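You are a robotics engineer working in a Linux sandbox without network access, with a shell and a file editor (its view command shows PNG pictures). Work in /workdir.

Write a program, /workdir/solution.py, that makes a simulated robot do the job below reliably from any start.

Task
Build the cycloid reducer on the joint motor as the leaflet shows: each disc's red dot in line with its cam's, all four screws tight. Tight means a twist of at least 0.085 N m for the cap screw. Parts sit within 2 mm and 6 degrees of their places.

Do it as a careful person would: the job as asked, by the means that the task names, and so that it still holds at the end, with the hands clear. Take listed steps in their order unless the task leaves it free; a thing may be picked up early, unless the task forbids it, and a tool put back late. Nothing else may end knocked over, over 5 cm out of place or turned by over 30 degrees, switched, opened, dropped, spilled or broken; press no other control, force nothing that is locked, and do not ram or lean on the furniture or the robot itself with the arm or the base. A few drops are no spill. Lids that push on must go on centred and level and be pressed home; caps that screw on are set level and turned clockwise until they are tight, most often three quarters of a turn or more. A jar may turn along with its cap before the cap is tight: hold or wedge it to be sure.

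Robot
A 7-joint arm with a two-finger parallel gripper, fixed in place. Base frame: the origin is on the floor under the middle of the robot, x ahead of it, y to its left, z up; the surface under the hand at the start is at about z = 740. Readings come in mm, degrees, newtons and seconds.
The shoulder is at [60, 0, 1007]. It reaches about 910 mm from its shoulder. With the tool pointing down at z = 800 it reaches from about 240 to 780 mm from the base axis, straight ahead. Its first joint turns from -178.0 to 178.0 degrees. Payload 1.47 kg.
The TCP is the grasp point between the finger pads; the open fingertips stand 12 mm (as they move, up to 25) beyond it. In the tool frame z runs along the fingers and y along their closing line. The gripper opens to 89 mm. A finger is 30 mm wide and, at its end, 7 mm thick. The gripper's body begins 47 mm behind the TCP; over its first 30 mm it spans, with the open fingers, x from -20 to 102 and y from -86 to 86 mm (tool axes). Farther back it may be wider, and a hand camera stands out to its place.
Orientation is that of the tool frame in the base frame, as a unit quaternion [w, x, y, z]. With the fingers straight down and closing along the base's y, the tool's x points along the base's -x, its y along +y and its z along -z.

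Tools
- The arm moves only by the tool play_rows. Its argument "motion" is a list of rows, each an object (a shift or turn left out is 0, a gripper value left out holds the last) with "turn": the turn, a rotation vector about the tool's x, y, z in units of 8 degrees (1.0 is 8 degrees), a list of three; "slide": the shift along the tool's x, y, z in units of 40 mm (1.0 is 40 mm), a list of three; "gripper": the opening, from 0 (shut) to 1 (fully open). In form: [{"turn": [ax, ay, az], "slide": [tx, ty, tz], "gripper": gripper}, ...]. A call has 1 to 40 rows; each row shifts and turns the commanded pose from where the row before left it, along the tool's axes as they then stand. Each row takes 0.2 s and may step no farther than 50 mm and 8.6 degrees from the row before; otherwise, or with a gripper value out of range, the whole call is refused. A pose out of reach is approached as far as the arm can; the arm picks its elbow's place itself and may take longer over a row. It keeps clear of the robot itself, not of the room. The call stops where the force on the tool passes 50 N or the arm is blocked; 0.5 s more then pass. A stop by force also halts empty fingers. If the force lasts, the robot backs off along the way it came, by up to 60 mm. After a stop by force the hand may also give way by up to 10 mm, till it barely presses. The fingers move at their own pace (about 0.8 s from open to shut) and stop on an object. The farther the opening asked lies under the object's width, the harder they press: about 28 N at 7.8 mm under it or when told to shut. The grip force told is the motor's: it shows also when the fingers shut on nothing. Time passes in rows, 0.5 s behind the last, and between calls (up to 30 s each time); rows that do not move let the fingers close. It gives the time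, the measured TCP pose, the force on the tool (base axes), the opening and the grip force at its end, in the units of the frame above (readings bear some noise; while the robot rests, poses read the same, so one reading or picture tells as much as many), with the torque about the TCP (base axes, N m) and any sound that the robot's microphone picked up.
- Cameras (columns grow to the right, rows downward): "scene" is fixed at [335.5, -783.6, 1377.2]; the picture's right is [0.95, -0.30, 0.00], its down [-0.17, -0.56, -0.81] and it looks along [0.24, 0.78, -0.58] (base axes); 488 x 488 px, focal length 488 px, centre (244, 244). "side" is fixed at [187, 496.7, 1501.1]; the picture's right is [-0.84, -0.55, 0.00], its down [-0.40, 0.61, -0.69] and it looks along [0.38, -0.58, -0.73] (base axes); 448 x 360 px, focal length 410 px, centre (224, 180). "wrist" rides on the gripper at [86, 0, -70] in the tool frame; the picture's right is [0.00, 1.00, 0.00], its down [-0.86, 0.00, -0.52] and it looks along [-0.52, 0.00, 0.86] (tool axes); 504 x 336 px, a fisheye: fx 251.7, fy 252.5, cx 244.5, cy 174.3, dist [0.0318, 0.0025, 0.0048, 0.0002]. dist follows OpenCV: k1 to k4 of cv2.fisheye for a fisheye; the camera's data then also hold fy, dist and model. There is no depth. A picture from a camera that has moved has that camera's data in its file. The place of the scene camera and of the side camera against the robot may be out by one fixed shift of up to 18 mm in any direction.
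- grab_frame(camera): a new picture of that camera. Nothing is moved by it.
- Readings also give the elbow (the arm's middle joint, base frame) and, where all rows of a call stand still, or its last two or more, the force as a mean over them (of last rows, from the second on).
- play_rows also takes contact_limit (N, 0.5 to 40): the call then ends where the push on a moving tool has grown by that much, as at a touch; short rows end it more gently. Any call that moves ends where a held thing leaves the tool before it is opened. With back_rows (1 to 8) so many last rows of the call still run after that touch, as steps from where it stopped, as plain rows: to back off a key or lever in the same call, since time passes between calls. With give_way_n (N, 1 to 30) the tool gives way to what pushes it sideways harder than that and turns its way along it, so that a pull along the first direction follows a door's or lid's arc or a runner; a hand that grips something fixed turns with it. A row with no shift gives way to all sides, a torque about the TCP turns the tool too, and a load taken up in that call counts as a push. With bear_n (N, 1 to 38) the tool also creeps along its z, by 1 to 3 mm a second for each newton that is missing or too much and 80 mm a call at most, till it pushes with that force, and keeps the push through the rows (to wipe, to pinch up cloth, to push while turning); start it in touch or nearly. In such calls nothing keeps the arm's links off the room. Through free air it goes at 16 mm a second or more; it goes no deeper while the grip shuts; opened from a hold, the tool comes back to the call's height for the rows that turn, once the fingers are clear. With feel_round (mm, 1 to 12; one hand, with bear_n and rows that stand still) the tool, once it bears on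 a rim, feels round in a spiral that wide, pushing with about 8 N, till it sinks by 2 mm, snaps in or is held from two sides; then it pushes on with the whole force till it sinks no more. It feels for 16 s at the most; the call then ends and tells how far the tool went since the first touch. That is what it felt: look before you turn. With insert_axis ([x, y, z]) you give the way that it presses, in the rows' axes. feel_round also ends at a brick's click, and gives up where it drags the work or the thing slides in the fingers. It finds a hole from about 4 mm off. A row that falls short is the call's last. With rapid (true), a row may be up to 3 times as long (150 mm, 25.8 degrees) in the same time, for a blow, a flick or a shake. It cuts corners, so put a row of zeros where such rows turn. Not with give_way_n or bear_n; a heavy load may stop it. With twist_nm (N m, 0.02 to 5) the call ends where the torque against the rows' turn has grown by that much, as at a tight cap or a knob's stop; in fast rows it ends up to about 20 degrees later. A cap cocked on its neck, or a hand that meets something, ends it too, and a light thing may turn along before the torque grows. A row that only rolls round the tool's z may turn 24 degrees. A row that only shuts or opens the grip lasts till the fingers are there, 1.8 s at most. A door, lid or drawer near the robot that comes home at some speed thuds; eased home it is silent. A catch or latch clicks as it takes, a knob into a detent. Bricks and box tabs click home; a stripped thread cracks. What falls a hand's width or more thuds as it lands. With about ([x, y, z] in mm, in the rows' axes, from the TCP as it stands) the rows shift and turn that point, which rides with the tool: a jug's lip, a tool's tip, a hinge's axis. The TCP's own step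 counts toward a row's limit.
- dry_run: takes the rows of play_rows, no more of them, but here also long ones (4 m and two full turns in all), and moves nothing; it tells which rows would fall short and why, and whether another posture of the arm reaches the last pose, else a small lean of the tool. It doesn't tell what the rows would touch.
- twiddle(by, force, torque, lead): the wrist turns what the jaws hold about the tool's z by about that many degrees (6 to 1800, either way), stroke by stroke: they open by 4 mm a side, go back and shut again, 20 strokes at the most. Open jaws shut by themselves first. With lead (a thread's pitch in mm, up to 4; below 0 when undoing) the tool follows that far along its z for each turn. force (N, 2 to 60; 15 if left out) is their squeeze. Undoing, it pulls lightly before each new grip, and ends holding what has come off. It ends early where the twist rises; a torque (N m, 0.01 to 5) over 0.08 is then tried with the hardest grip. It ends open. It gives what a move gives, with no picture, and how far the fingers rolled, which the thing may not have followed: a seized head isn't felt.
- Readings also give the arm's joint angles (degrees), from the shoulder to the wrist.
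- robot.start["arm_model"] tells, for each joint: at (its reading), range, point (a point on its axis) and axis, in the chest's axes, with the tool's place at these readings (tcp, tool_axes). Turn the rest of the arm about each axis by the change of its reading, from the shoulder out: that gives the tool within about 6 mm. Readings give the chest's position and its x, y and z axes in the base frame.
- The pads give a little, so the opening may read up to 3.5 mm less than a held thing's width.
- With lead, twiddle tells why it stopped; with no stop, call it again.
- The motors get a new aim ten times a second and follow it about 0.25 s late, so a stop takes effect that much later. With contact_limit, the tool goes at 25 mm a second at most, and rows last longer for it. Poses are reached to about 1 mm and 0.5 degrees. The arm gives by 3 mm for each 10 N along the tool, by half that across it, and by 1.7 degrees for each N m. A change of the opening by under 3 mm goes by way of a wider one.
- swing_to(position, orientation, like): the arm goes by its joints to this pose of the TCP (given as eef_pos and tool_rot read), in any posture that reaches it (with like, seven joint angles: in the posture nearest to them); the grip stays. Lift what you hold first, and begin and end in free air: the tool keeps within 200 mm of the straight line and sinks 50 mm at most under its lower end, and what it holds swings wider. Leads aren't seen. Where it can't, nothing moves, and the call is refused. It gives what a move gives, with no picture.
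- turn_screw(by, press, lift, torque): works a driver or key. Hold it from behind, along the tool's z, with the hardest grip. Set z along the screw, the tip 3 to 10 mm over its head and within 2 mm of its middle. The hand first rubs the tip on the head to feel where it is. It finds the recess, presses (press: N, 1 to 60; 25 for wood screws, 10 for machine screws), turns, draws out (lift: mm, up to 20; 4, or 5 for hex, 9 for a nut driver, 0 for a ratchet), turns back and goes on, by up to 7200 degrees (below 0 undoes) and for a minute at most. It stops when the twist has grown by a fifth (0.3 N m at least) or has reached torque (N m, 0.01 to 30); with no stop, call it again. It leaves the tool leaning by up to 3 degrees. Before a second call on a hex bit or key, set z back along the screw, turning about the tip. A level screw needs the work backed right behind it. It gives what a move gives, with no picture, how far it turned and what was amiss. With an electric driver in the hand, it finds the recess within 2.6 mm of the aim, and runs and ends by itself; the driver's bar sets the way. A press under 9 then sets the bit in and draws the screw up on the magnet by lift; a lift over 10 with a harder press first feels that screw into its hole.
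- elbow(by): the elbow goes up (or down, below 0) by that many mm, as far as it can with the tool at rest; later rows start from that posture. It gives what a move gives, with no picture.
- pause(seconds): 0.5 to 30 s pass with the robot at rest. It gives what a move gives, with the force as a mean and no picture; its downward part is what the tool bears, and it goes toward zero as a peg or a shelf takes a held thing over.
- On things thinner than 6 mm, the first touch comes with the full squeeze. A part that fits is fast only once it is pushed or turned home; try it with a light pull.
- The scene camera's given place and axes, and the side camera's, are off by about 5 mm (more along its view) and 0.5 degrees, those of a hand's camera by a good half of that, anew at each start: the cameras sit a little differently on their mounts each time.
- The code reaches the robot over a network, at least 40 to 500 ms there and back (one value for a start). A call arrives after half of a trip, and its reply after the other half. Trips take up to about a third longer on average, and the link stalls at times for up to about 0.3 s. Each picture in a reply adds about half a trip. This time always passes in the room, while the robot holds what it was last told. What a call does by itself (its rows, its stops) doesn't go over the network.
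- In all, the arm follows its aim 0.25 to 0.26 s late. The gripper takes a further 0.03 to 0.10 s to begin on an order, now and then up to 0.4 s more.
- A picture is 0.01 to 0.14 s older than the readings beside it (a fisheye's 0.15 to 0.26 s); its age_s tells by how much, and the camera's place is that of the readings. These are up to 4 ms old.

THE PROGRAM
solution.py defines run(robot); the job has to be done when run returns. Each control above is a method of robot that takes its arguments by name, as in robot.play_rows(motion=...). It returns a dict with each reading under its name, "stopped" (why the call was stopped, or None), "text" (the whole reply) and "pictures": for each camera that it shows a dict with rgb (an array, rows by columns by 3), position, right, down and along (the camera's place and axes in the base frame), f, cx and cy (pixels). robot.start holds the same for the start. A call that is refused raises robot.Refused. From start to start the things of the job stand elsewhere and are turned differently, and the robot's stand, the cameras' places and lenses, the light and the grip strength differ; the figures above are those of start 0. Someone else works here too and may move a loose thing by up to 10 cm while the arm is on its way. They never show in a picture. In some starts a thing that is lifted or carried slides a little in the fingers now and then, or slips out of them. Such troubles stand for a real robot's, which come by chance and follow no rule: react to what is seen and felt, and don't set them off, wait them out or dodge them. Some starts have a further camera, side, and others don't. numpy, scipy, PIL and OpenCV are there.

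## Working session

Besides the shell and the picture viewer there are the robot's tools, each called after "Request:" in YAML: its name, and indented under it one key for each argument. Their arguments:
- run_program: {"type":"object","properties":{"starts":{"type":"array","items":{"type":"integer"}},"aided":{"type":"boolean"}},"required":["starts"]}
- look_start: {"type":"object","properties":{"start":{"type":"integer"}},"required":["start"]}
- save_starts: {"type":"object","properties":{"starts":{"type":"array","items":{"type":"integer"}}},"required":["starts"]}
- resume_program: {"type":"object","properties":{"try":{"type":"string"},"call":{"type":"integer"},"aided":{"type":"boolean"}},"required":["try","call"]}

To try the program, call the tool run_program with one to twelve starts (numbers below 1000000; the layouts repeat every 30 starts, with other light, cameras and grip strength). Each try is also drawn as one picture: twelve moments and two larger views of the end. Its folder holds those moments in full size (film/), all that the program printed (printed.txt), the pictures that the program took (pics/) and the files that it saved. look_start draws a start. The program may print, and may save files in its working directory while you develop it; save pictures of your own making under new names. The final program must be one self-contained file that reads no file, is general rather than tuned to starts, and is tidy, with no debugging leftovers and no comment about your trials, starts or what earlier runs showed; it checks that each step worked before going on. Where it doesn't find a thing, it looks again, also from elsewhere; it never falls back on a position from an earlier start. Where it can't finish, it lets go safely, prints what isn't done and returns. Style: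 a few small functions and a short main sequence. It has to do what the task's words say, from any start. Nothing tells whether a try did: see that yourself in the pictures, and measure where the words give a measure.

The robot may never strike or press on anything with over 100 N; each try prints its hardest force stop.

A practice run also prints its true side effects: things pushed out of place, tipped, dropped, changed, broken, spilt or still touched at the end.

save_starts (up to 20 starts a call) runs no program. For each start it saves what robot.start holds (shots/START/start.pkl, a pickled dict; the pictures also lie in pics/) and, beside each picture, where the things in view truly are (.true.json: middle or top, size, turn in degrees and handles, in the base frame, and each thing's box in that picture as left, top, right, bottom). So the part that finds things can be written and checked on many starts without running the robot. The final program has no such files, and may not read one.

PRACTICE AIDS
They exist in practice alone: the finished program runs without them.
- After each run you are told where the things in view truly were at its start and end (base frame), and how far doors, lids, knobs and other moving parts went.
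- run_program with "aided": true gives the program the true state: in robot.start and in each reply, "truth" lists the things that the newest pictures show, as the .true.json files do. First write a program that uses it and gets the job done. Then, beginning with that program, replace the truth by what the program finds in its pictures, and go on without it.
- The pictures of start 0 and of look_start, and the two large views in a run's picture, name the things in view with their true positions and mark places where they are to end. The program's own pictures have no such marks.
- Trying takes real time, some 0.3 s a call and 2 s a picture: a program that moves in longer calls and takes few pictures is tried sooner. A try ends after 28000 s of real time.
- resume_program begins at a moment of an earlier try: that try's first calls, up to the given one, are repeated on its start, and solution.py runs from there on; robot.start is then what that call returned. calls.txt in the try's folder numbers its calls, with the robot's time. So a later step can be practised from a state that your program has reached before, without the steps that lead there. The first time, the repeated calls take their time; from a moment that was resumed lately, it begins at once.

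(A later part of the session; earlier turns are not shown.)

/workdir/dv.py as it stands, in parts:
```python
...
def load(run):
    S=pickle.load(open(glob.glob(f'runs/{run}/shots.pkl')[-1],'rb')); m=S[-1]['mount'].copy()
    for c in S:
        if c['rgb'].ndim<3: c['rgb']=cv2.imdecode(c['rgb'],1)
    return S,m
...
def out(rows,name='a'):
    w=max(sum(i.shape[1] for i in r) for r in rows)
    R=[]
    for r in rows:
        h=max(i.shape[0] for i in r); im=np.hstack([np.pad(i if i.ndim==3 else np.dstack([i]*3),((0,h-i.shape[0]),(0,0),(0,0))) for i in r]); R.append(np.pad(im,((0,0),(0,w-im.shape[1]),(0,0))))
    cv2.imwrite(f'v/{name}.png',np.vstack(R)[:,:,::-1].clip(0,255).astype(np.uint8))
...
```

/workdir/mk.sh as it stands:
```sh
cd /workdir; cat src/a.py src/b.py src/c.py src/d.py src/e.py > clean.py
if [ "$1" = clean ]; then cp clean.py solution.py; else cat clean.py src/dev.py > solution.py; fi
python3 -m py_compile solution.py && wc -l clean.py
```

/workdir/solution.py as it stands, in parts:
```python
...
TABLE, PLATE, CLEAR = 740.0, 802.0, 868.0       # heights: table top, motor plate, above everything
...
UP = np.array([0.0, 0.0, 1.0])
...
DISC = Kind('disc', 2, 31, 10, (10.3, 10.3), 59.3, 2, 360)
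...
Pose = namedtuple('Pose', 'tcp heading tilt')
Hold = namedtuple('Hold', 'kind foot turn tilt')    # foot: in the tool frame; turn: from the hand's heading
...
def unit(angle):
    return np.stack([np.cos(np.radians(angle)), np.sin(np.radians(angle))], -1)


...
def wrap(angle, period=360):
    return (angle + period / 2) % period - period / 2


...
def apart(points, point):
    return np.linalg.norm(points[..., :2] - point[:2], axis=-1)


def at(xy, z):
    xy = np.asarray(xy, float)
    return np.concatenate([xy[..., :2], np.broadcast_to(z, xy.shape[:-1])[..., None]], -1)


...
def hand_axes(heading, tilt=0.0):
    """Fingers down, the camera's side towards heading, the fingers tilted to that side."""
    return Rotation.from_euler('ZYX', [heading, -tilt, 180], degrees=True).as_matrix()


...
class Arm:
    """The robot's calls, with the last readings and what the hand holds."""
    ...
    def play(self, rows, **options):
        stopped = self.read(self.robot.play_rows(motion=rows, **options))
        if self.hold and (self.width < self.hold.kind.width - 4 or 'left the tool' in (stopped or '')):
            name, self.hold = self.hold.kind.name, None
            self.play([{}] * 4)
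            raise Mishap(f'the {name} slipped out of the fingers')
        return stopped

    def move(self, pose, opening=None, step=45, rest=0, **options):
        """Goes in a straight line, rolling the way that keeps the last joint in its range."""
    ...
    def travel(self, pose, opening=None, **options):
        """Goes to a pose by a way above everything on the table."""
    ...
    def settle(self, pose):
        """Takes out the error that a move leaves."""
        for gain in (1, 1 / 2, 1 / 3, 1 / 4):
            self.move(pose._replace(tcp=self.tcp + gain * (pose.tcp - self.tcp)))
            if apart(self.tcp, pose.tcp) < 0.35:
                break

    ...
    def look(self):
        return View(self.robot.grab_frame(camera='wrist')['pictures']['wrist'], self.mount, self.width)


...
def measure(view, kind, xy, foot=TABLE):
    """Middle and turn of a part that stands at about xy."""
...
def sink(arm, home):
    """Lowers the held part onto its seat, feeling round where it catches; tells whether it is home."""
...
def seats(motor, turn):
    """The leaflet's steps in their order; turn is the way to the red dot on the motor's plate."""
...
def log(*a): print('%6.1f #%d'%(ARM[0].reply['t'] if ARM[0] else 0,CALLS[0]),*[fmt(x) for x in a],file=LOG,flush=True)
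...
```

```bash
cd /workdir && cat src/e.py && cat src/dev.py
```

```text
# ---------------------------------------------------------------- handling

def grasps(part, seat):
    """(cost, pose) of the ways to grip a part; only a plain one from above serves to put it in."""
    kind = part.kind
    for tilt, shift in ((0, 0), (0, 9), (0, -9), (15, -12), (25, -12), (35, -12), (STANDING_TILT, -12)):
        for i, heading in enumerate(part.turn + np.linspace(0, 360, {LYING: 2, DISC: 14}.get(kind, 36), False)):
            contact, cost = part.xy, 0.3 * (shift != 0) + tilt / 400
            if kind is LYING:
                contact, cost = part.xy - 13 * unit(heading), 0.3 * (tilt != STANDING_TILT)
            elif kind is DISC and shift:
                contact = part.xy - (-1) ** i * 6.8 * unit(heading)
            elif kind is DISC:
                heading += 90
            if not shift and abs(wrap(seat.turn + heading - part.turn - azimuth(seat.xy), kind.period)) > 135:
                continue
            pad = at(contact, TABLE + kind.tips + 3 * np.sin(np.radians(tilt)))
            yield cost, Pose(pad - hand_axes(heading, tilt) @ [shift, 0, finger_reach(kind.width)], heading, tilt)


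def pick(arm, bench, part, seat):
    """Grips a part where it stands."""
    kind, opening = part.kind, part.kind.width + 9
    pose = bench.safest(grasps(part, seat), opening, part)
    above = pose._replace(tcp=pose.tcp + (kind.height - kind.tips + 5) * UP)
    arm.travel(above._replace(tcp=above.tcp + 35 * UP), opening)
    blocked = arm.move(above, step=5, contact_limit=5)
    if not blocked:
        arm.settle(above)
        blocked = arm.move(pose, step=4, contact_limit=5)
    if blocked and arm.tcp[2] > pose.tcp[2] + 4:
        raise Mishap(f'the fingers did not get down beside the {kind.name}')
    arm.grip(0)
    if abs(arm.width - kind.width) > 2.5:
        arm.grip(opening)
        raise Mishap(f'the grip missed the {kind.name}')
    bench.parts = [other for other in bench.parts if other is not part]
    foot = (at(part.xy, TABLE) - arm.tcp) @ arm.axes * [1, 0, 1]
    turn = part.turn - arm.heading
    if kind is DISC:
        xy, turn = measure(arm.look(), kind, part.xy)
        foot, turn = (at(xy, TABLE) - arm.tcp) @ arm.axes, turn - arm.heading
    arm.hold = Hold(kind, foot, turn, pose.tilt)


def set_down(arm, bench):
    """Stands what the hand holds on a free place."""
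    kind, foot, _, tilt = arm.hold
    spot = bench.free_spot(arm.tcp)
    if kind is LYING and tilt == STANDING_TILT:
        kind, foot, tilt = ROLLER, foot + [22, 0, 6] @ hand_axes(0, tilt), tilt - 90
    pose = bench.safest([(0, Pose(at(spot, TABLE) - hand_axes(heading, tilt) @ foot, heading, tilt))
                         for heading in range(0, 360, 20)], kind.width + 12)
    arm.travel(pose._replace(tcp=pose.tcp + 14 * UP))
    arm.move(pose._replace(tcp=pose.tcp - 8 * UP), step=2, contact_limit=3)
    arm.grip(kind.width + 12)
    arm.lift(kind.height, step=10)
    bench.parts.append(Part(kind, spot, 0, np.inf))


def fetch(arm, bench, seat):
    """Gets the part for a seat into a plain grip from above, by way of a free place if need be."""
    for _ in range(4):
        pick(arm, bench, bench.find((ROLLER, LYING) if seat.kind is ROLLER else (seat.kind,)), seat)
        if arm.hold.kind is seat.kind and arm.hold.tilt == 0 and abs(arm.hold.foot[0]) < 5:
            break
        set_down(arm, bench)
    else:
        raise Mishap(f'the {seat.kind.name} could not be gripped from above')
    if seat.kind is FLANGE:
        spot = bench.free_spot(arm.tcp)
        arm.travel(Pose(at(spot + 45 * unit(azimuth(spot)), CLEAR + arm.hold.foot[2]), azimuth(spot), 0), rest=2)
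        turn = pin_turn(arm.look(), arm.tcp + arm.axes @ arm.hold.foot, arm.heading)
        arm.hold = arm.hold._replace(turn=turn - arm.heading)
    elif seat.kind is ROLLER:
        arm.hold = arm.hold._replace(turn=90)


def sink(arm, home):
    """Lowers the held part onto its seat, feeling round where it catches; tells whether it is home."""
    for _ in range(5):
        start = arm.tcp[2]
        arm.lift(home.tcp[2] - 5 - start, step=2, contact_limit=5)
        if arm.tcp[2] > home.tcp[2] + 3:
            arm.play([{}] * 3, bear_n=10, feel_round=3)
        if arm.tcp[2] < home.tcp[2] + 3 or arm.tcp[2] > start - 1:
            break
    return abs(arm.tcp[2] - home.tcp[2]) < 3 and apart(arm.tcp, home.tcp) < 4


def insert(arm, seat):
    """Puts the held part on its seat and presses it home."""
    kind, foot, turn, _ = arm.hold
    way = azimuth(seat.xy) + 75 * (kind is SCREW)
    heading = way + wrap(seat.turn - turn - way, kind.period)
    for twist in (0, 3, -3, 6, -6) if kind in (FLANGE, BRASS, BLACK) else (0, 0):
        home = Pose(at(seat.xy, seat.foot) - hand_axes(heading + twist) @ foot, heading + twist, 0)
        above = home._replace(tcp=home.tcp + (seat.entry + 3 - seat.foot) * UP)
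        arm.travel(home._replace(tcp=home.tcp + (CLEAR - seat.foot) * UP))
        if not arm.move(above, step=5, contact_limit=5):
            arm.settle(above)
        if sink(arm, home):
            if kind is not SCREW:
                arm.play([{}] * 4, bear_n=12)
            return
        arm.lift(above.tcp[2] - arm.tcp[2], step=5)
    raise Mishap(f'the {kind.name} did not go in')


def align_dot(arm, bench, seat):
    """Looks at a seated cam or disc, and turns it till its dot points the right way."""
    grip = Pose(arm.tcp, arm.heading, 0)
    for _ in range(4):
        arm.grip(seat.kind.width + 10)
        xy, turn = measure(bench.look_down(seat.xy, seat.foot + 10), seat.kind, seat.xy, seat.foot)
        error = wrap(turn - seat.turn)
        if apart(xy, seat.xy) > 2:
            break
        if abs(error) < (1.5 if seat.kind is DISC else 2.5):
            return
        arm.travel(grip._replace(tcp=grip.tcp + 14 * UP), seat.kind.width + 10)
        arm.move(grip, step=4, contact_limit=5)
        arm.settle(grip)
        arm.grip(0)
        grip = grip._replace(heading=grip.heading - error)
        arm.move(grip)
    raise Stuck(f'the {seat.kind.name} does not sit right')


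def tighten(arm):
    """Turns a started screw with the fingers till it is tight."""
    arm.hold = None
    for _ in range(6):
        if 'torque asked for' in (arm.read(arm.robot.twiddle(by=1800, force=20, torque=0.12, lead=0.3)) or ''):
            return
    raise Stuck('a screw does not get tight')


def fit(arm, bench, seat):
    """Fetches a part and builds it in, starting over after a mishap."""
    for _ in range(6):
        try:
            if arm.hold:
                set_down(arm, bench)
            fetch(arm, bench, seat)
            insert(arm, seat)
            break
        except Mishap as mishap:
            print(f'Trying again: {mishap}.')
    else:
        raise Stuck(f'the {seat.kind.name} could not be fitted')
    if seat.kind is SCREW:
        tighten(arm)
    elif seat.kind.period == 360:
        align_dot(arm, bench, seat)
    else:
        arm.grip(seat.kind.width + 6)
    arm.lift(20, step=10)


def seats(motor, turn):
    """The leaflet's steps in their order; turn is the way to the red dot on the motor's plate."""
    holes, offset = plate_holes(motor, turn), 2 * unit(turn)
    return [Seat(BRASS, motor + offset, turn, 832, PLATE),
            Seat(DISC, motor + offset, turn, 812.4, PLATE),
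            Seat(BLACK, motor - offset, turn + 180, 832, 812.4),
            Seat(DISC, motor - offset, turn + 180, 822.8, 812.4),
            *(Seat(ROLLER, hole, bearing_of(hole - motor), 822.4, 792) for hole in holes[[0, 4, 2, 6, 1, 5, 3, 7]]),
            Seat(FLANGE, motor, turn, 822.4, 803.5),
            Seat(BEARING, motor, turn, 858.5, 834.5),
            Seat(COVER, motor, turn, 838, PLATE),
            *(Seat(SCREW, hole, turn, 842, 798) for hole in holes[[8, 10, 9, 11]])]


def run(robot):
    arm, bench, left = Arm(robot), None, []
    try:
        bench = Bench(arm)
        left = seats(bench.motor, bench.turn)
        while left:
            fit(arm, bench, left[0])
            left.pop(0)
        print('The reducer is built.')
    except (Stuck, Mishap, robot.Refused) as trouble:
        print(f'Not finished: {trouble}. Not done:', ', '.join(seat.kind.name for seat in left) or 'everything')
        if arm.hold:
            set_down(arm, bench)
    arm.lift(max(0, 1000 - arm.tcp[2]))


import pickle, time, traceback
LOG=open('log.txt','w'); SHOTS=[]; TAG=['']; ARM=[None]; TRUTH=[None]
def fmt(x):
    if isinstance(x,Kind): return x.name.replace(' ','_')
    if isinstance(x,(Arm,Bench,View)): return ''
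    if isinstance(x,np.ndarray): return '['+' '.join('%.1f'%v for v in x.ravel()[:8])+']'
    if isinstance(x,(float,np.floating)): return '%.1f'%x
    if isinstance(x,(tuple,list)): return '('+' '.join(fmt(v) for v in x[:20])+')'
    return str(x)
def log(*a): print('%6.1f #%d'%(ARM[0].reply['t'] if ARM[0] else 0,CALLS[0]),*[fmt(x) for x in a],file=LOG,flush=True)
CALLS=[0]
class Counted:
    def __init__(s,r): s.r=r; s.start=r.start; s.Refused=r.Refused
    def __getattr__(s,n):
        def f(**k):
            r=getattr(s.r,n)(**k); CALLS[0]+=1
            U=r.get('truth') if isinstance(r,dict) else None
            if U: TRUTH[0]=U['things'] if isinstance(U,dict) else U
            if n in('twiddle',) or 'bear_n' in k or (r.get('stopped') and 'changed by as much' not in r['stopped']):
                log('   ',n,{a:b for a,b in k.items() if a!='motion'},np.array(r['eef_pos']),'F',np.array(r['force']),'w',r['grip_width'],r.get('fingers rolled',''),(r['stopped'] or '')[:90])
            elif 'contact_limit' in k: log('    touch' if r['stopped'] else '    free',np.array(r['eef_pos']),'F',np.array(r['force']))
            return r
        return f
def near(xy,kind=None):
    T=[t for t in TRUTH[0] or [] if kind is None or kind.name.split()[-1] in t['name'] and (kind not in (BRASS,BLACK) or kind.name in t['name'])]
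    if not T: return ''
    t=min(T,key=lambda t:apart(np.array(t['centre']),xy)); return 'true',np.array(t['centre'])-at(xy,0),t['yaw'],t['tilt'],t.get('foot_top_z')
def _look(self):
    c=self.robot.grab_frame(camera='wrist')['pictures']['wrist']
    SHOTS.append(dict(c,rgb=c['rgb'].copy(),tcp=self.tcp,R=self.axes,tag=TAG[0],truth=TRUTH[0],width=self.width,mount=self.mount.copy(),t=self.reply['t']))
    return View(c,self.mount,self.width)
Arm.look=_look
def trace(owner,name,after):
    f=getattr(owner,name) if owner else globals()[name]
    def g(*a,**k):
        old=TAG[0]; TAG[0]=name
        try: r=f(*a,**k)
        except Exception as e: log('!',name,repr(e)); raise
        finally: TAG[0]=old
        x=after(r,*a)
        if x: log(*x)
        return r
    setattr(owner,name,g) if owner else globals().__setitem__(name,g)
_init=Arm.__init__
def init(self,robot): _init(self,robot); ARM[0]=self
Arm.__init__=init
trace(Bench,'sweep',lambda r,b:('sweep',b.way))
trace(None,'calibrate',lambda r,*a:('calib %.2f %.2f %.2f %.3f'%(*r[0],r[1],r[2]),a[0][0].mount.round(2).tolist()))
trace(Bench,'find_motor',lambda r,b:None)
trace(Bench,'chart',lambda r,b,v:('chart',' '.join('%s%s%.1f'%(p.kind.name[:3],fmt(p.xy.round()).replace('.0',''),p.score) for p in b.parts)))
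trace(Bench,'look_round',lambda r,b,xy:('  round',xy,'shot',len(SHOTS)-2,' '.join('%s%s%.1f'%(p.kind.name[:3],fmt(p.xy-xy),p.score) for p in b.parts if apart(p.xy,xy)<70)))
trace(Bench,'look_down',lambda r,b,xy,top:None)
trace(Bench,'find',lambda r,b,k:('  find',r.kind,r.xy,r.turn,'shot',len(SHOTS)-1,*near(r.xy,r.kind)))
trace(Bench,'safest',lambda r,b,c,o,*i:o!=89 and ('  pose',r.tcp,'rel %.0f'%wrap(r.heading-azimuth(r.tcp)),'t',r.tilt,'risk %.2f'%next(b.risks([r],o,*i))))
trace(None,'pick',lambda r,a,*_:('  held',a.hold,'w',a.width,np.array(a.reply['joint angles']).round()))
trace(None,'set_down',lambda r,a,b:('  set down',b.parts[-1].xy))
trace(None,'pin_turn',lambda r,v,foot,h:('  pins',r,'shot',len(SHOTS)-1,*near(foot,FLANGE)))
trace(None,'sink',lambda r,a,home:('  sink',bool(r),a.tcp-home.tcp,'rel %.0f'%wrap(a.heading-azimuth(a.tcp))))
trace(None,'measure',lambda r,v,k,xy,*f:f and ('  seated',r[0]-xy,r[1],'shot',len(SHOTS)-1,*near(xy,k)))
trace(None,'fit',lambda r,a,b,s:('FIT',s.kind))
_run=run
def run(robot):
    try: _run(Counted(robot))
    except Exception: log(traceback.format_exc()); raise
    finally:
        log('END')
        for c in SHOTS: c['rgb']=cv2.imencode('.png',c['rgb'])[1]
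        pickle.dump(SHOTS,open('shots.pkl','wb'))
```

```bash
cd /workdir && cat exp.py && cat cams.py && cat dv.py && ls runs && ls runs/017* && cat runs/017*/log.txt | tail -60
```

```text
def yaws(arm,M):
    arm.robot.grab_frame(camera='wrist'); T=[t for t in TRUTH[0] if ('cam' in t['name'] or 'disc' in t['name']) and apart(np.array(t['centre']),M)<5]
    T.sort(key=lambda t:(t['centre'][2]//8,'disc' in t['name'])); return ' '.join('%s%+d'%(t['name'][:2],wrap(t['yaw']+90,180)) for t in T)
def _run(robot):
    arm=Arm(robot); first=arm.tcp[0]>600
    arm.mount[:]=MOUNT[first]; M=np.array([607.,-69.95]); turn=270
    xy,t=measure(arm.look(),DISC,arm.tcp[:2]); arm.hold=Hold(DISC,(at(xy,TABLE)-arm.tcp)@arm.axes,t-arm.heading,0); seat=seats(M,turn)[1 if first else 3]
    insert(arm,seat); log('TRY in',yaws(arm,M)); arm.lift(.5); home=Pose(arm.tcp,arm.heading,0)
    row=lambda xy,z=0,r=0:{'slide':(at(xy,z)@arm.axes/40).tolist(),'turn':[0,0,-r/8]}
    Z=np.zeros(2); F=lambda:np.array([unit(turn),unit(turn+90)])@np.array(arm.reply['force'][:2])
    for k in range(18):
        side=unit(turn+90)*(-1)**k*1.3
        arm.play([row(side),row(Z,2),row(Z,2),row(Z,-2),row(Z,-2)]); y0=yaws(arm,M); arm.settle(home)
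        mode=k//2%3; d=-unit(turn)*(1.2,1.2,1.8)[mode]
        if mode==1: arm.play([row(d),{},row(Z,0,4),row(Z,0,-7),row(Z,0,5),row(Z,0,-3),row(Z,0,1)])
        else: arm.play([row(d),row(Z,2),row(Z,2),row(Z,-2),row(Z,-2)])
        f=F(); y1=yaws(arm,M); arm.settle(home)
        log('TRY',mode,y0,'->',y1,'F',f,'->',yaws(arm,M))
from dv import *
for run in sorted(glob.glob('runs/'+sys.argv[1])):
    S=pickle.load(open(run+'/shots.pkl','rb')); L=open(run+'/log.txt').read().split('\n')
    c=[l for l in L if ' calib ' in l][-1].split(); M=np.array(c[3:5],float); turn=round(float(c[5])/45)*45
    fits=[(float(l.split()[0]),l.split()[3]) for l in L if ' FIT ' in l]; last=None; print(run,M,c[5:7])
    for s in S:
        T=[t for t in s['truth'] or [] if ('cam' in t['name'] or 'disc' in t['name']) and apart(np.array(t['centre']),M)<5]
        T.sort(key=lambda t:(t['centre'][2]//8,'disc' in t['name']))
        st=' '.join('%s%+d'%(t['name'][:2],wrap(t['yaw']-turn,180)) for t in T)
        if st!=last and T: print('   t',s['t'],'after',len([f for f in fits if f[0]<s['t']]),s['tag'],st); last=st
import pickle,time,glob,sys,json
exec(''.join(open(f'/workdir/src/{n}.py').read() for n in 'abcde'))
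np.set_printoptions(precision=2,suppress=True,linewidth=170)
def load(run):
    S=pickle.load(open(glob.glob(f'runs/{run}/shots.pkl')[-1],'rb')); m=S[-1]['mount'].copy()
    for c in S:
        if c['rgb'].ndim<3: c['rgb']=cv2.imdecode(c['rgb'],1)
    return S,m
def views(S,m,tag): return [View(c,m,c['width']) for c in S if c['tag']==tag]
def out(rows,name='a'):
    w=max(sum(i.shape[1] for i in r) for r in rows)
    R=[]
    for r in rows:
        h=max(i.shape[0] for i in r); im=np.hstack([np.pad(i if i.ndim==3 else np.dstack([i]*3),((0,h-i.shape[0]),(0,0),(0,0))) for i in r]); R.append(np.pad(im,((0,0),(0,w-im.shape[1]),(0,0))))
    cv2.imwrite(f'v/{name}.png',np.vstack(R)[:,:,::-1].clip(0,255).astype(np.uint8))
def plan(v,c,z,half,res): return np.ascontiguousarray(v.sample(at(grid(c,half,res),z))[0])
def motor(run):
    l=[x for x in open(glob.glob(f'runs/{run}/log.txt')[-1]) if x.startswith('calib')][0].replace('[',' ').replace(']',' ').split()
    return np.array(l[1:3],float),float(l[3])
NAMES={'brass cam':BRASS,'black cam':BLACK,'cycloid disc':DISC,'reducer cover':COVER,'ball bearing':BEARING,'output flange':FLANGE,'cap screw':SCREW,'steel roller':ROLLER}
def things(s): return json.load(open(f'shots/{s%30}/pics/000_scene.true.json'))['things']
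def offline(V,M,way):
    b=Bench.__new__(Bench); b.motor=M; b.way=way; b.cells=grid(SHOULDER[:2]+520*unit(way),560)
    b.table=np.median(blend(V,grid(M,150,5),TABLE).reshape(3,-1),1); b.chart(V); return b
def chartpic(b,T=()):
    im=cv2.applyColorMap(np.uint8(((b.heights-740)*1.8).clip(0,255)),cv2.COLORMAP_TURBO)[:,:,::-1].copy(); im[~b.top&(b.heights==740)]=100
    px=lambda p:tuple(np.int32((np.array(p[:2])-b.cells[0,0])/CELL))
    for t in T: cv2.circle(im,px(t['centre']),2,(255,0,0),-1)
    for p in b.parts: cv2.circle(im,px(p.xy),int(p.kind.radius/CELL),(255,255,255),1); cv2.putText(im,f'{p.kind.name[:3]}{p.score:.1f}',px(p.xy+8),0,.35,(255,255,0),1)
    return im
003_start0
004_start16
005_start0
006_start30
006_start31
006_start32
006_start33
006_start34
006_start35
006_start36
006_start37
006_start38
006_start39
006_start40
006_start41
007_start0
008_start0
009_start0
010_start0
011_start42
011_start43
011_start44
011_start45
011_start46
011_start47
011_start48
011_start49
011_start50
011_start51
011_start52
011_start53
012_start0
013_start60
013_start72
013_start76
014_start72
015_start60
016_start72
017_start60
calls.txt
film
film.png
log.txt
pics
printed.txt
shots.pkl
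solution.py
 310.0 #4     free [605.8 -67.7 849.7] F [0.4 0.2 -2.0]
 314.3 #7     touch [606.3 -67.7 836.0] F [-1.2 -0.9 -0.9]
 316.9 #7   sink True [0.1 0.1 0.2] rel 85
 316.9 #8     play_rows {'bear_n': 12} [606.5 -67.7 835.7] F [-7.6 -0.9 10.8] w 59.2  
 318.4 #9 TRY in br+1 cy+0 bl+0 cy+1
 325.2 #17 TRY 0 br+1 cy+0 bl-3 cy+1 -> br+1 cy+0 bl-3 cy+0 F [3.1 -6.9] -> br+1 cy+0 bl-4 cy+1
 336.6 #30 TRY 0 br+1 cy+0 bl-4 cy+1 -> br+1 cy+0 bl+0 cy+0 F [1.8 -3.2] -> br+1 cy+0 bl+0 cy+1
 342.9 #37 TRY 1 br-1 cy+0 bl-2 cy+1 -> br-1 cy+0 bl-5 cy+0 F [2.9 -4.2] -> br-1 cy+0 bl-5 cy+1
 351.9 #47 TRY 1 br-1 cy+0 bl-1 cy+1 -> br+0 cy+0 bl-3 cy+1 F [2.5 -2.8] -> br+0 cy+0 bl-3 cy+1
 358.0 #54 TRY 2 br+0 cy+0 bl-5 cy+1 -> br+0 cy+0 bl-5 cy+0 F [2.7 -5.5] -> br+0 cy+0 bl-5 cy+1
 367.7 #65 TRY 2 br+0 cy+0 bl-2 cy+1 -> br+0 cy+0 bl-3 cy+1 F [4.9 -4.0] -> br+0 cy+0 bl-3 cy+1
 376.6 #75 TRY 0 br+0 cy+0 bl-3 cy+1 -> br+0 cy+0 bl-4 cy+1 F [2.9 -5.5] -> br+0 cy+0 bl-4 cy+0
 388.1 #88 TRY 0 br+0 cy+0 bl-3 cy+0 -> br+0 cy+0 bl-2 cy+1 F [4.4 -2.3] -> br+0 cy+0 bl-3 cy+1
 397.1 #98 TRY 1 br+0 cy+0 bl-3 cy+1 -> br+0 cy+0 bl-4 cy+1 F [4.2 -4.9] -> br+0 cy+0 bl-4 cy+1
 409.0 #111 TRY 1 br+0 cy+0 bl-3 cy+1 -> br+0 cy+0 bl-1 cy+1 F [3.0 0.0] -> br+0 cy+0 bl-1 cy+1
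 419.5 #123 TRY 2 br+0 cy+0 bl-6 cy+0 -> br+0 cy+0 bl-5 cy+1 F [2.0 -3.4] -> br+0 cy+0 bl-5 cy+1
 429.1 #134 TRY 2 br+0 cy+0 bl+0 cy+1 -> br+0 cy+0 bl-1 cy+1 F [2.8 -0.7] -> br+0 cy+0 bl-3 cy+1
 437.8 #144 TRY 0 br+0 cy+0 bl-5 cy+1 -> br+0 cy+0 bl-4 cy+1 F [3.7 -4.2] -> br+0 cy+0 bl-4 cy+1
 445.6 #153 TRY 0 br+0 cy+0 bl-2 cy+1 -> br+0 cy+0 bl-4 cy+1 F [0.3 -0.9] -> br+0 cy+0 bl-2 cy+1
 455.5 #164 TRY 1 br+0 cy+0 bl-6 cy+1 -> br+0 cy+0 bl-4 cy+0 F [3.2 -3.4] -> br+0 cy+0 bl-3 cy+1
 466.3 #176 TRY 1 br+0 cy+0 bl+0 cy+1 -> br+0 cy+0 bl-2 cy+1 F [0.8 -0.9] -> br+0 cy+0 bl-2 cy+1
 472.3 #183 TRY 2 br+0 cy+0 bl-6 cy+1 -> br+0 cy+0 bl-5 cy+1 F [1.5 -4.7] -> br+0 cy+0 bl-5 cy+1
 483.8 #196 TRY 2 br+0 cy+0 bl+0 cy+1 -> br+0 cy+0 bl+0 cy+1 F [3.7 -2.8] -> br+0 cy+0 bl+0 cy+0
 483.8 #196 END
```

View /workdir/start0/pics/000_scene.png

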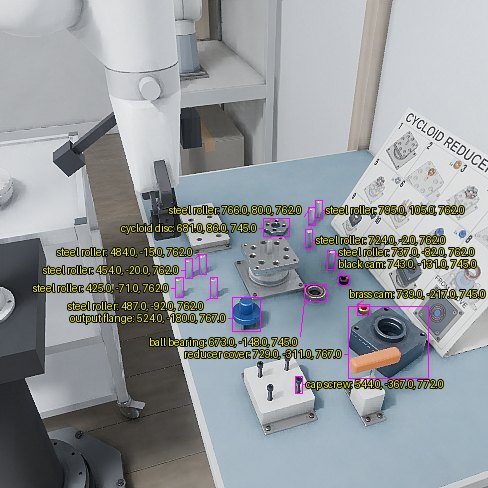

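```bash
cd /workdir && ls -la v pics | head -80; ls runs/003_start0 runs/003_start0/pics | head -50
```

```text
pics:
total 8
drwxr-xr-x 2 agent agent 4096 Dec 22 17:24 .
drwxr-xr-x 9 agent agent 4096 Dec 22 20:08 ..

v:
total 18348
drwxr-xr-x 2 agent agent    4096 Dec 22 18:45 .
drwxr-xr-x 9 agent agent    4096 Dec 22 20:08 ..
-rw-r--r-- 1 agent agent 1157736 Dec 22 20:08 a.png
-rw-r--r-- 1 agent agent  656197 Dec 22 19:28 b.png
-rw-r--r-- 1 agent agent  836903 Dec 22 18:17 c.png
-rw-r--r-- 1 agent agent  189338 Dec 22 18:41 d42.png
-rw-r--r-- 1 agent agent  180711 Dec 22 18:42 d43.png
-rw-r--r-- 1 agent agent  201492 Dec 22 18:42 d44.png
-rw-r--r-- 1 agent agent  189310 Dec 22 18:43 d45.png
-rw-r--r-- 1 agent agent  182227 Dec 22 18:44 d46.png
-rw-r--r-- 1 agent agent  187317 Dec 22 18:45 d47.png
-rw-r--r-- 1 agent agent  187124 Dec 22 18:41 d48.png
-rw-r--r-- 1 agent agent  188463 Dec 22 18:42 d49.png
-rw-r--r-- 1 agent agent  190377 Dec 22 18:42 d50.png
-rw-r--r-- 1 agent agent  203384 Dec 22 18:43 d51.png
-rw-r--r-- 1 agent agent  187348 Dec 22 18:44 d52.png
-rw-r--r-- 1 agent agent  209163 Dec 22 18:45 d53.png
-rw-r--r-- 1 agent agent 3397043 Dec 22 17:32 m_scene0.png
-rw-r--r-- 1 agent agent 3295997 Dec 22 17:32 m_scene1.png
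-rw-r--r-- 1 agent agent 3528781 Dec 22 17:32 m_wrist0.png
-rw-r--r-- 1 agent agent 3563536 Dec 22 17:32 m_wrist1.png
runs/003_start0:
calls.txt
film
film.png
pics
printed.txt
shots.pkl
solution.py

runs/003_start0/pics:
000_scene.json
000_scene.png
000_side.json
000_side.png
000_wrist.json
000_wrist.png
002_wrist.json
002_wrist.png
004_wrist.json
004_wrist.png
006_wrist.json
006_wrist.png
009_wrist.json
009_wrist.png
011_wrist.json
011_wrist.png
013_wrist.json
013_wrist.png
015_wrist.json
015_wrist.png
018_wrist.json
018_wrist.png
020_wrist.json
020_wrist.png
022_wrist.json
022_wrist.png
025_wrist.json
025_wrist.png
027_wrist.json
027_wrist.png
032_wrist.json
032_wrist.png
037_wrist.json
037_wrist.png
042_wrist.json
042_wrist.png
046_wrist.json
046_wrist.png
051_wrist.json
051_wrist.png
```

```bash
cd /workdir && cat > t12.py <<'E'
from dv import *
S,m=load('013_start60')
V=[c for c in S if c['tag']=='sweep']
out([[cv2.resize(c['rgb'],None,fx=1.5,fy=1.5,interpolation=cv2.INTER_CUBIC) for c in V[13:15]],[cv2.resize(c['rgb'],None,fx=1.5,fy=1.5,interpolation=cv2.INTER_CUBIC) for c in V[15:17]]])
E
python3 t12.py; ls runs/004_start16/pics | wc -l; ls runs/005_start0/pics | wc -l
```

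```text
46
44
```

View /workdir/v/a.png

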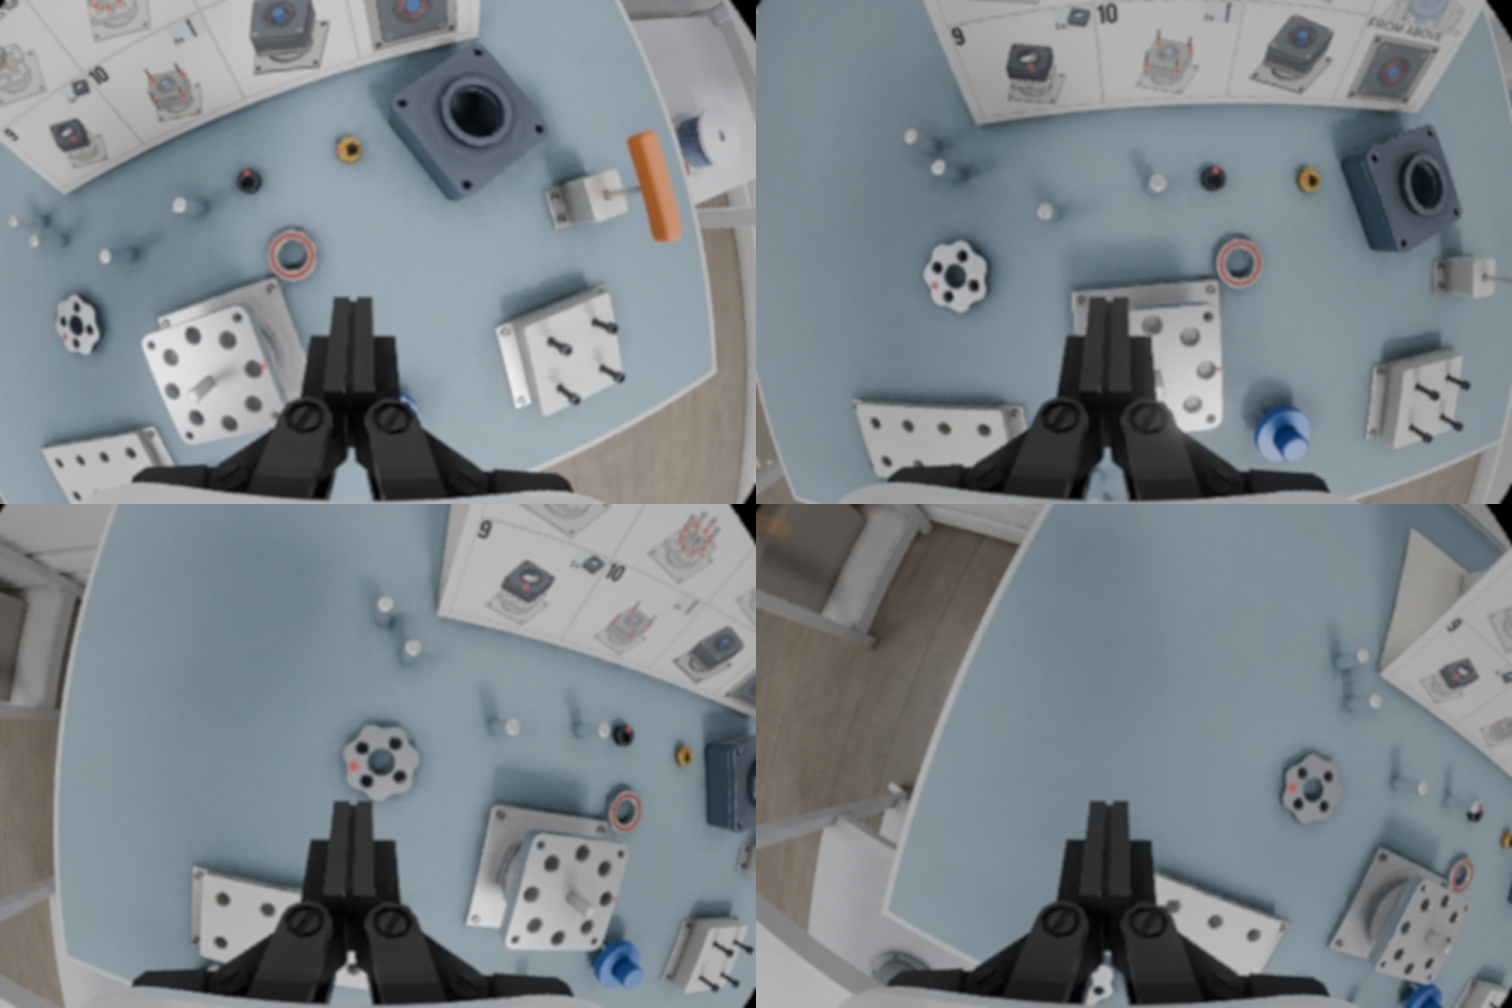

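```bash
cd /workdir && python3 cams.py '013_*' && sed -n 1,90p runs/013_start72/log.txt | cut -c1-200
```

```text
runs/013_start60 [607.05 -69.98] ['269.93', '0.124']
   t 184.0 after 0 look_down br+0
   t 234.0 after 1 look_down br+2 cy+0
   t 281.8 after 2 look_down br+1 cy+0 bl+1
   t 328.2 after 3 look_down br+1 cy+0 bl+3 cy+0
   t 536.0 after 8 look_round br+1 cy+0 bl+0 cy-4
   t 574.1 after 9 look_round br+1 cy-1 bl+0 cy-3
   t 659.0 after 10 look_round br+1 cy+0 bl+3 cy-4
   t 699.9 after 11 look_round br+1 cy+0 bl+4 cy-3
   t 734.9 after 12 look_round br+1 cy+0 bl+3 cy-4
   t 777.9 after 13 look_round br+1 cy+1 bl+6 cy+1
runs/013_start72 [607.   -69.91] ['269.98', '0.178']
   t 181.6 after 0 look_down br+1
   t 229.9 after 1 look_down br-5 cy+0
   t 310.2 after 2 look_down br-5 cy+0 bl+1
   t 354.8 after 3 look_down br-5 cy+0 bl+2 cy+0
   t 523.5 after 8 look_round br-5 cy+0 bl+2 cy-1
   t 751.7 after 12 look_round br-5 cy+1 bl+2 cy-2
   t 792.2 after 13 look_round br-5 cy+1 bl+3 cy+1
runs/013_start76 [507.39 129.68] ['269.89', '0.145']
   t 202.3 after 0 look_down br+1
   t 258.6 after 1 look_down br+4 cy+1
   t 283.2 after 1 look_down br+6 cy+0
   t 331.5 after 2 look_down br+6 cy+0 bl+0
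   t 381.1 after 3 look_down br+6 cy+0 bl-1 cy+0
   t 433.5 after 5 look_round br+6 cy-1 bl-1 cy+0
   t 522.0 after 7 look_round br+6 cy-2 bl-1 cy+1
   t 566.0 after 8 look_round br+6 cy-2 bl-1 cy+0
   t 611.8 after 9 look_round br+6 cy-2 bl-1 cy+1
   t 653.3 after 10 look_round br+6 cy-2 bl-1 cy+0
   t 700.5 after 11 look_round br+6 cy-2 bl-1 cy+1
   t 742.7 after 12 look_round br+6 cy-1 bl-1 cy+1
   t 793.0 after 13 look_round br+6 cy-1 bl-2 cy+2
  38.7 #38 sweep -6.5
  67.3 #54 calib 607.00 -69.91 269.98 0.178 (-0.1 -0.1 0.2 1.7 1.3 2.5)
  67.3 #54 chart cov[713 -230]1.9 fla[564 -469]2.1 bea[459 -62]2.0 bra[632 -164]2.8 bla[780 206]2.1 dis[651 256]2.3 dis[729 -53]2.3 lyi[498 256]1.5 rol[651 154]1.8 rol[671 116]1.8 rol[614 86]1.8 rol[7
 103.6 #59   round [631.7 -164.4] shot 26 bra[1.5 -1.5]2.4
 108.4 #62   find brass_cam [632.0 -166.8] -76.3 shot 28 true [-0.0 -0.2 745.0] -76.0 0 (740.0 750.0)
 108.4 #62   pose [631.9 -166.5 771.0] rel 130 t 25 risk 0.00
 114.7 #66     free [630.4 -165.7 782.0] F [-0.5 -0.4 -0.2]
 118.8 #69     free [631.8 -166.9 772.2] F [-0.1 0.4 -0.1]
 121.7 #70   held (brass_cam [-13.7 0.0 29.0] -190.2 25) w 20.1 [-15.0 54.0 -13.0 69.0 28.0 80.0 -148.0]
 121.7 #70   pose [499.8 -198.9 772.1] rel 4 t 25 risk 0.00
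 130.0 #74     touch [499.4 -200.0 772.0] F [-0.4 -0.4 0.5]
 135.1 #76   set down [499.7 -198.9]
 139.7 #81   round [499.7 -198.9] shot 29 bra[1.5 -1.5]2.1
 143.4 #84   find brass_cam [498.7 -199.4] 149.7 shot 31 true [0.3 -0.6 745.0] 150.0 0 (740.0 750.0)
 143.4 #84   pose [498.7 -199.4 767.0] rel 4 t 0 risk 0.00
 148.3 #88     free [497.2 -197.6 781.9] F [0.2 -0.2 0.4]
 153.9 #93     free [499.1 -199.9 766.5] F [-0.3 -0.2 0.5]
 156.6 #94   held (brass_cam [-0.5 -0.0 26.7] 170.1 0) w 20.2 [-2.0 23.0 -22.0 125.0 16.0 34.0 -16.0]
 162.1 #97     free [608.5 -71.6 862.5] F [0.4 0.0 -0.9]
 167.6 #102     touch [607.1 -71.1 828.5] F [-0.5 -0.5 0.9]
 172.2 #102   sink True [0.2 0.3 -0.2] rel 107
 172.2 #103     play_rows {'bear_n': 12} [607.2 -71.1 828.3] F [-7.0 0.3 12.7] w 20.2  
 181.6 #108   seated [0.3 0.2] -89.6 shot 32 true [-0.0 -0.1 807.0] -89.0 0 (802.0 812.0)
 183.1 #109 FIT brass_cam
 189.5 #114   round [651.2 255.6] shot 33 dis[0.0 1.5]2.2
 193.1 #117   find disc [651.2 255.9] -82.8 shot 35 true [-0.2 1.1 745.0] -83.0 0 (740.0 750.0)
 193.1 #117   pose [651.2 255.9 762.9] rel 10 t 0 risk 0.00
 198.0 #121     free [652.2 255.5 776.4] F [-1.4 -0.2 -0.7]
 203.4 #126     free [650.3 256.5 762.1] F [0.2 -1.1 -0.4]
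 206.6 #128   held (disc [-0.4 -1.5 23.4] -115.8 0) w 58.9 [23.0 48.0 1.0 81.0 -2.0 51.0 -8.0]
 211.1 #131     free [608.1 -73.6 840.0] F [0.5 0.0 -0.6]
 218.1 #136     touch [607.9 -73.5 835.1] F [-0.2 -0.5 0.0]
 219.5 #137     play_rows {'bear_n': 10, 'feel_round': 3} [607.0 -73.9 825.1] F [-1.3 0.8 -0.6] w 58.9  stopped in row 3: it sank and bears again, or is held from two sides; the commanded pose i
 222.6 #137   sink True [-1.1 -0.8 -0.3] rel 33
 222.6 #138     play_rows {'bear_n': 12} [607.1 -73.9 825.0] F [-7.4 0.9 12.4] w 58.9  
 229.9 #143   seated [-0.4 -0.5] -89.4 shot 37 true [-0.0 -0.1 807.0] -90.0 0 (802.0 812.0)
 231.5 #144 FIT disc
 236.8 #149   round [780.2 206.1] shot 38 bla[3.0 0.0]2.1
 240.7 #152   find black_cam [782.9 207.0] -86.1 shot 40 true [0.1 0.0 745.0] 94.0 0 (740.0 750.0)
 240.7 #152   pose [787.9 208.2 770.0] rel -2 t 15 risk 0.00
 245.1 #156     free [787.1 206.8 782.4] F [0.1 -0.4 0.1]
 250.5 #161     free [787.2 209.6 768.7] F [-0.2 -0.4 0.1]
 253.2 #162   held (black_cam [-12.1 0.0 26.6] -100.1 15) w 20.1 [14.0 63.0 3.0 58.0 -5.0 45.0 4.0]
 253.2 #162   pose [498.2 -194.5 768.8] rel 4 t 15 risk 0.00
 260.0 #166     touch [496.7 -193.8 768.7] F [0.1 -0.4 -0.1]
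 264.8 #168   set down [493.7 -192.9]
 268.9 #173   round [493.7 -192.9] shot 41 bla[-1.5 0.0]1.9
 272.5 #176   find black_cam [492.5 -191.8] -121.1 shot 43 true [-0.5 -0.2 745.0] 60.0 0 (740.0 750.0)
 272.5 #176   pose [492.5 -191.8 767.0] rel 33 t 0 risk 0.00
 277.6 #180     free [493.4 -190.9 780.1] F [0.4 0.4 0.4]
 283.0 #185     free [492.3 -191.7 766.9] F [0.0 -0.1 -0.3]
 285.7 #186   held (black_cam [0.2 -0.0 27.0] -130.0 0) w 20.1 [-8.0 21.0 -15.0 128.0 9.0 32.0 -39.0]
 291.6 #189     free [607.2 -67.0 861.8] F [0.8 -0.9 -0.3]
 297.0 #194     touch [607.5 -68.1 839.7] F [0.0 -0.4 0.3]
 300.3 #194   sink True [0.3 -0.3 0.3] rel -133
 300.3 #195     play_rows {'bear_n': 12} [607.8 -68.0 839.3] F [-6.9 1.5 12.8] w 20.1  
 310.2 #200   seated [0.2 -0.0] 90.8 shot 44 true [-0.0 -0.1 818.0] -89.0 0 (812.0 823.0)
 311.7 #201 FIT black_cam
 316.1 #206   round [729.2 -53.4] shot 45 dis[0.0 1.5]2.0
 318.7 #208   find disc [730.3 -52.7] -129.5 shot 47 true [0.7 0.7 745.0] -129.0 0 (740.0 750.0)
 318.7 #208   pose [730.3 -52.7 762.9] rel 16 t 0 risk 0.00
 322.4 #211     free [729.9 -53.6 775.6] F [0.1 -0.4 -1.3]
 328.2 #216     free [731.3 -51.7 764.0] F [0.2 -0.3 0.3]
 331.4 #218   held (disc [-2.2 0.9 24.5] -141.8 0) w 59.3 [0.0 54.0 -8.0 70.0 7.0 56.0 -20.0]
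 338.3 #221     free [606.3 -71.2 849.8] F [0.4 -0.2 -2.0]
 342.3 #223     touch [606.6 -69.5 837.2] F [0.4 0.4 -0.5]
 345.0 #223   sink True [0.2 0.7 0.3] rel -121
 345.0 #224     play_rows {'bear_n': 12} [607.1 -69.7 837.1] F [-3.2 -0.4 9.6] w 59.3  
 354.8 #229   seated [-0.7 0.1] 90.0 shot 49 true [-0.0 -1.1 818.0] 90.0 0 (812.0 823.0)
 356.4 #230 FIT disc
 361.2 #235   round [651.2 153.6] shot 50 rol[0.0 0.0]1.8 rol[19.5 -36.0]1.8
 364.9 #238   find roller [652.8 155.4] 0.0 shot 52 true [-0.8 -0.4 762.0] -65.0 0 (740.0 784.0)
 364.9 #238   pose [652.8 155.4 797.9] rel -5 t 0 risk 0.00
 369.8 #242     free [653.2 153.3 812.1] F [-0.3 0.6 0.3]
 372.9 #244     free [652.3 156.3 797.9] F [0.0 0.2 -0.6]
 375.8 #245   held (roller [0.0 0.0 57.6] -9.8 0) w 12.2 [24.0 39.0 -12.0 91.0 10.0 51.0 -1.0]
 380.4 #248     free [606.5 -106.1 882.6] F [-0.8 -0.6 -0.5]
 387.4 #253     touch [606.8 -105.4 849.4] F [0.8 0.7 0.5]
 392.2 #253   sink True [-0.2 -0.5 -0.2] rel 11
 392.2 #254     play_rows {'bear_n': 12} [608.5 -105.8 849.3] F [-1.7 0.9 11.7] w 12.2  
 396.3 #256 FIT roller
 401.2 #261   round [613.7 86.1] shot 53 rol[-1.5 -1.5]1.8 rol[55.5 28.5]1.8
 404.8 #264   find roller [614.6 85.4] 0.0 shot 55 true [0.4 0.6 762.0] -2.0 0 (740.0 784.0)
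 404.8 #264   pose [614.6 85.4 797.9] rel 1 t 0 risk 0.00
 409.7 #268     free [613.8 84.7 811.4] F [0.1 0.2 0.0]
 412.8 #270     free [615.7 85.4 797.5] F [0.3 1.0 -0.6]
 415.7 #271   held (roller [-0.9 -0.0 57.7] -10.0 0) w 11.2 [21.0 31.0 -13.0 105.0 9.0 45.0 -7.0]
 419.8 #274     free [607.2 -37.1 884.3] F [-0.6 0.1 0.6]
 426.3 #279     touch [608.0 -35.7 849.5] F [-0.7 -0.7 0.8]
 431.1 #279   sink True [0.1 -0.8 -0.2] rel 4
```

```bash
cd /workdir && grep -n "TRY" runs/016*/log.txt | cut -c1-200; sed -n 120,135p runs/013_start72/calls.txt | cut -c1-300; grep -n MOUNT runs/017*/solution.py | head
```

```text
5: 221.1 #9 TRY in br+1 cy+0
6: 232.6 #23 TRY 0 br+2 cy+0 -> br+3 cy+0 F [0.1 -3.4] -> br+4 cy+0
7: 241.5 #34 TRY 0 br+2 cy+0 -> br+0 cy+0 F [2.8 -2.2] -> br+0 cy+0
8: 249.9 #44 TRY 1 br+2 cy+0 -> br+3 cy+0 F [4.0 0.3] -> br+3 cy+0
9: 260.9 #57 TRY 1 br+0 cy+0 -> br+0 cy+0 F [3.7 -0.8] -> br+1 cy+0
10: 267.3 #65 TRY 2 br+4 cy+0 -> br+5 cy+0 F [2.9 -4.1] -> br+5 cy+0
11: 278.1 #78 TRY 2 br+3 cy+0 -> br+0 cy+0 F [3.8 -1.1] -> br+0 cy+0
12: 286.1 #88 TRY 0 br+3 cy+0 -> br+5 cy+0 F [1.6 -4.1] -> br+5 cy+0
13: 295.8 #100 TRY 0 br+0 cy+0 -> br+0 cy+0 F [1.7 -0.4] -> br+2 cy+0
14: 307.6 #113 TRY 1 br+5 cy+0 -> br+4 cy+0 F [2.1 -2.3] -> br+5 cy+0
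15: 318.6 #126 TRY 1 br+0 cy+0 -> br+0 cy+0 F [3.9 0.0] -> br+1 cy+0
16: 325.8 #135 TRY 2 br+2 cy+0 -> br+0 cy+0 F [3.5 -0.7] -> br+2 cy+0
17: 335.8 #147 TRY 2 br+0 cy+0 -> br+0 cy+0 F [2.4 -1.0] -> br+1 cy+0
18: 346.5 #160 TRY 0 br+3 cy+0 -> br+4 cy+0 F [2.4 -2.5] -> br+4 cy+0
19: 356.3 #172 TRY 0 br+0 cy+0 -> br+1 cy+0 F [1.8 -1.6] -> br+3 cy+0
20: 367.2 #185 TRY 1 br+5 cy+0 -> br+5 cy+0 F [0.7 -0.8] -> br+0 cy+0
21: 375.9 #195 TRY 1 br-6 cy+0 -> br+1 cy+0 F [1.9 -1.9] -> br+2 cy+0
22: 383.9 #205 TRY 2 br+5 cy+0 -> br+5 cy+0 F [3.1 -3.9] -> br+5 cy+0
23: 394.5 #218 TRY 2 br+2 cy+0 -> br+0 cy+0 F [5.5 -1.2] -> br+0 cy+0
120 198.0 s play_rows
121 200.0 s play_rows
122 200.9 s play_rows
123 201.7 s play_rows
124 202.6 s play_rows
125 203.4 s play_rows
126 204.8 s play_rows
127 206.6 s play_rows
128 206.7 s grab_frame
129 208.9 s play_rows
130 211.1 s play_rows
131 214.7 s play_rows
132 215.6 s play_rows
133 216.4 s play_rows
134 217.2 s play_rows
135 218.1 s play_rows
858:MOUNT={False: [-0.21161727017559392, 0.20989091279902464, -0.14235267937347892, 4.099298061652745, 2.1112096514715133, -3.1276205392067915], True: [-0.09737855223330827, -0.1504968183302237, 0.2511471194468141, 1.7094174585342807, 1.255987901087218, 2.454211060081854]}
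864:    arm.mount[:]=MOUNT[first]; M=np.array([607.,-69.95]); turn=270
```

```bash
cd /workdir && cat > exp.py <<'E'
MOUNT={False: [-0.2116, 0.2099, -0.1424, 4.0993, 2.1112, -3.1276], True: [-0.0974, -0.1505, 0.2511, 1.7094, 1.2560, 2.4542]}
def yaws(arm,M):
    arm.robot.grab_frame(camera='wrist'); T=[t for t in TRUTH[0] if ('cam' in t['name'] or 'disc' in t['name']) and apart(np.array(t['centre']),M)<5]
    T.sort(key=lambda t:(t['centre'][2]//8,'disc' in t['name'])); return ' '.join('%s%+d'%(t['name'][:2],wrap(t['yaw']+90,180)) for t in T)
def _run(robot):
    arm=Arm(robot); first=arm.tcp[0]>600
    arm.mount[:]=MOUNT[first]; M=np.array([607.,-69.95]); turn=270
    xy,t=measure(arm.look(),DISC,arm.tcp[:2]); arm.hold=Hold(DISC,(at(xy,TABLE)-arm.tcp)@arm.axes,t-arm.heading,0); seat=seats(M,turn)[1 if first else 3]
    kind, foot, t, _ = arm.hold
    heading=seat.turn-t
    home = Pose(at(seat.xy, seat.foot) - hand_axes(heading) @ foot, heading, 0)
    above = home._replace(tcp=home.tcp + (seat.entry + 3 - seat.foot) * UP)
    arm.travel(home._replace(tcp=home.tcp + (CLEAR - seat.foot) * UP))
    arm.move(above, step=5, contact_limit=5); arm.settle(above)
    F=lambda:np.array([unit(turn),unit(turn+90)])@np.array(arm.reply['force'][:2])
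    arm.play([{}]*6); log('TRY zero',F())
    sink(arm,home); log('TRY in',yaws(arm,M),F()); home=Pose(arm.tcp+.5*UP,heading,0)
    row=lambda xy,z=0,r=0:{'slide':(at(xy,z)@arm.axes/40).tolist(),'turn':[0,0,-r/8]}
    Z=np.zeros(2)
    P=lambda:np.r_[np.array([unit(turn),unit(turn+90)])@(arm.tcp-home.tcp)[:2],arm.tcp[2]-home.tcp[2],wrap(arm.heading-heading),arm.tilt]
    for k in range(16):
        side=unit(turn+90)*(-1)**k*1.5
        arm.play([row(side),row(Z,2),row(Z,2),row(Z,-2),row(Z,-2)]); y0=yaws(arm,M); arm.settle(home)
        mode=k//2%4; axis=(at(-unit(turn),0)@arm.axes).tolist()
        try:
            if mode==0: arm.play([{}]*10,bear_n=6,insert_axis=axis,give_way_n=1)
            elif mode==1: arm.play([{}]*5+[row(Z,2),row(Z,2),row(Z,-2),row(Z,-2),{},{}],bear_n=6,insert_axis=axis,give_way_n=1)
            elif mode==2: arm.play([{}]*10,bear_n=12,insert_axis=axis,give_way_n=1)
            else:
                arm.play([{}]*4)
                for i in range(6):
                    d=(np.array(arm.reply['force'][:2])-8*unit(turn))/7
                    arm.play([row(d),row(Z,2),row(Z,2),row(Z,-2),row(Z,-2),{},{},{},{}])
                    log('TRY     ',d,F(),P(),yaws(arm,M))
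                    if abs(F()[1])<1.2 and F()[0]>4: break
        except robot.Refused as e: log('TRY refused',str(e))
        f=F(); p=P(); y1=yaws(arm,M); arm.move(home); arm.settle(home)
        log('TRY',mode,y0,'->',y1,'F',f,'P',p,'->',yaws(arm,M))
E
sh mk.sh && cat exp.py >> solution.py
```

```text
787 clean.py
```

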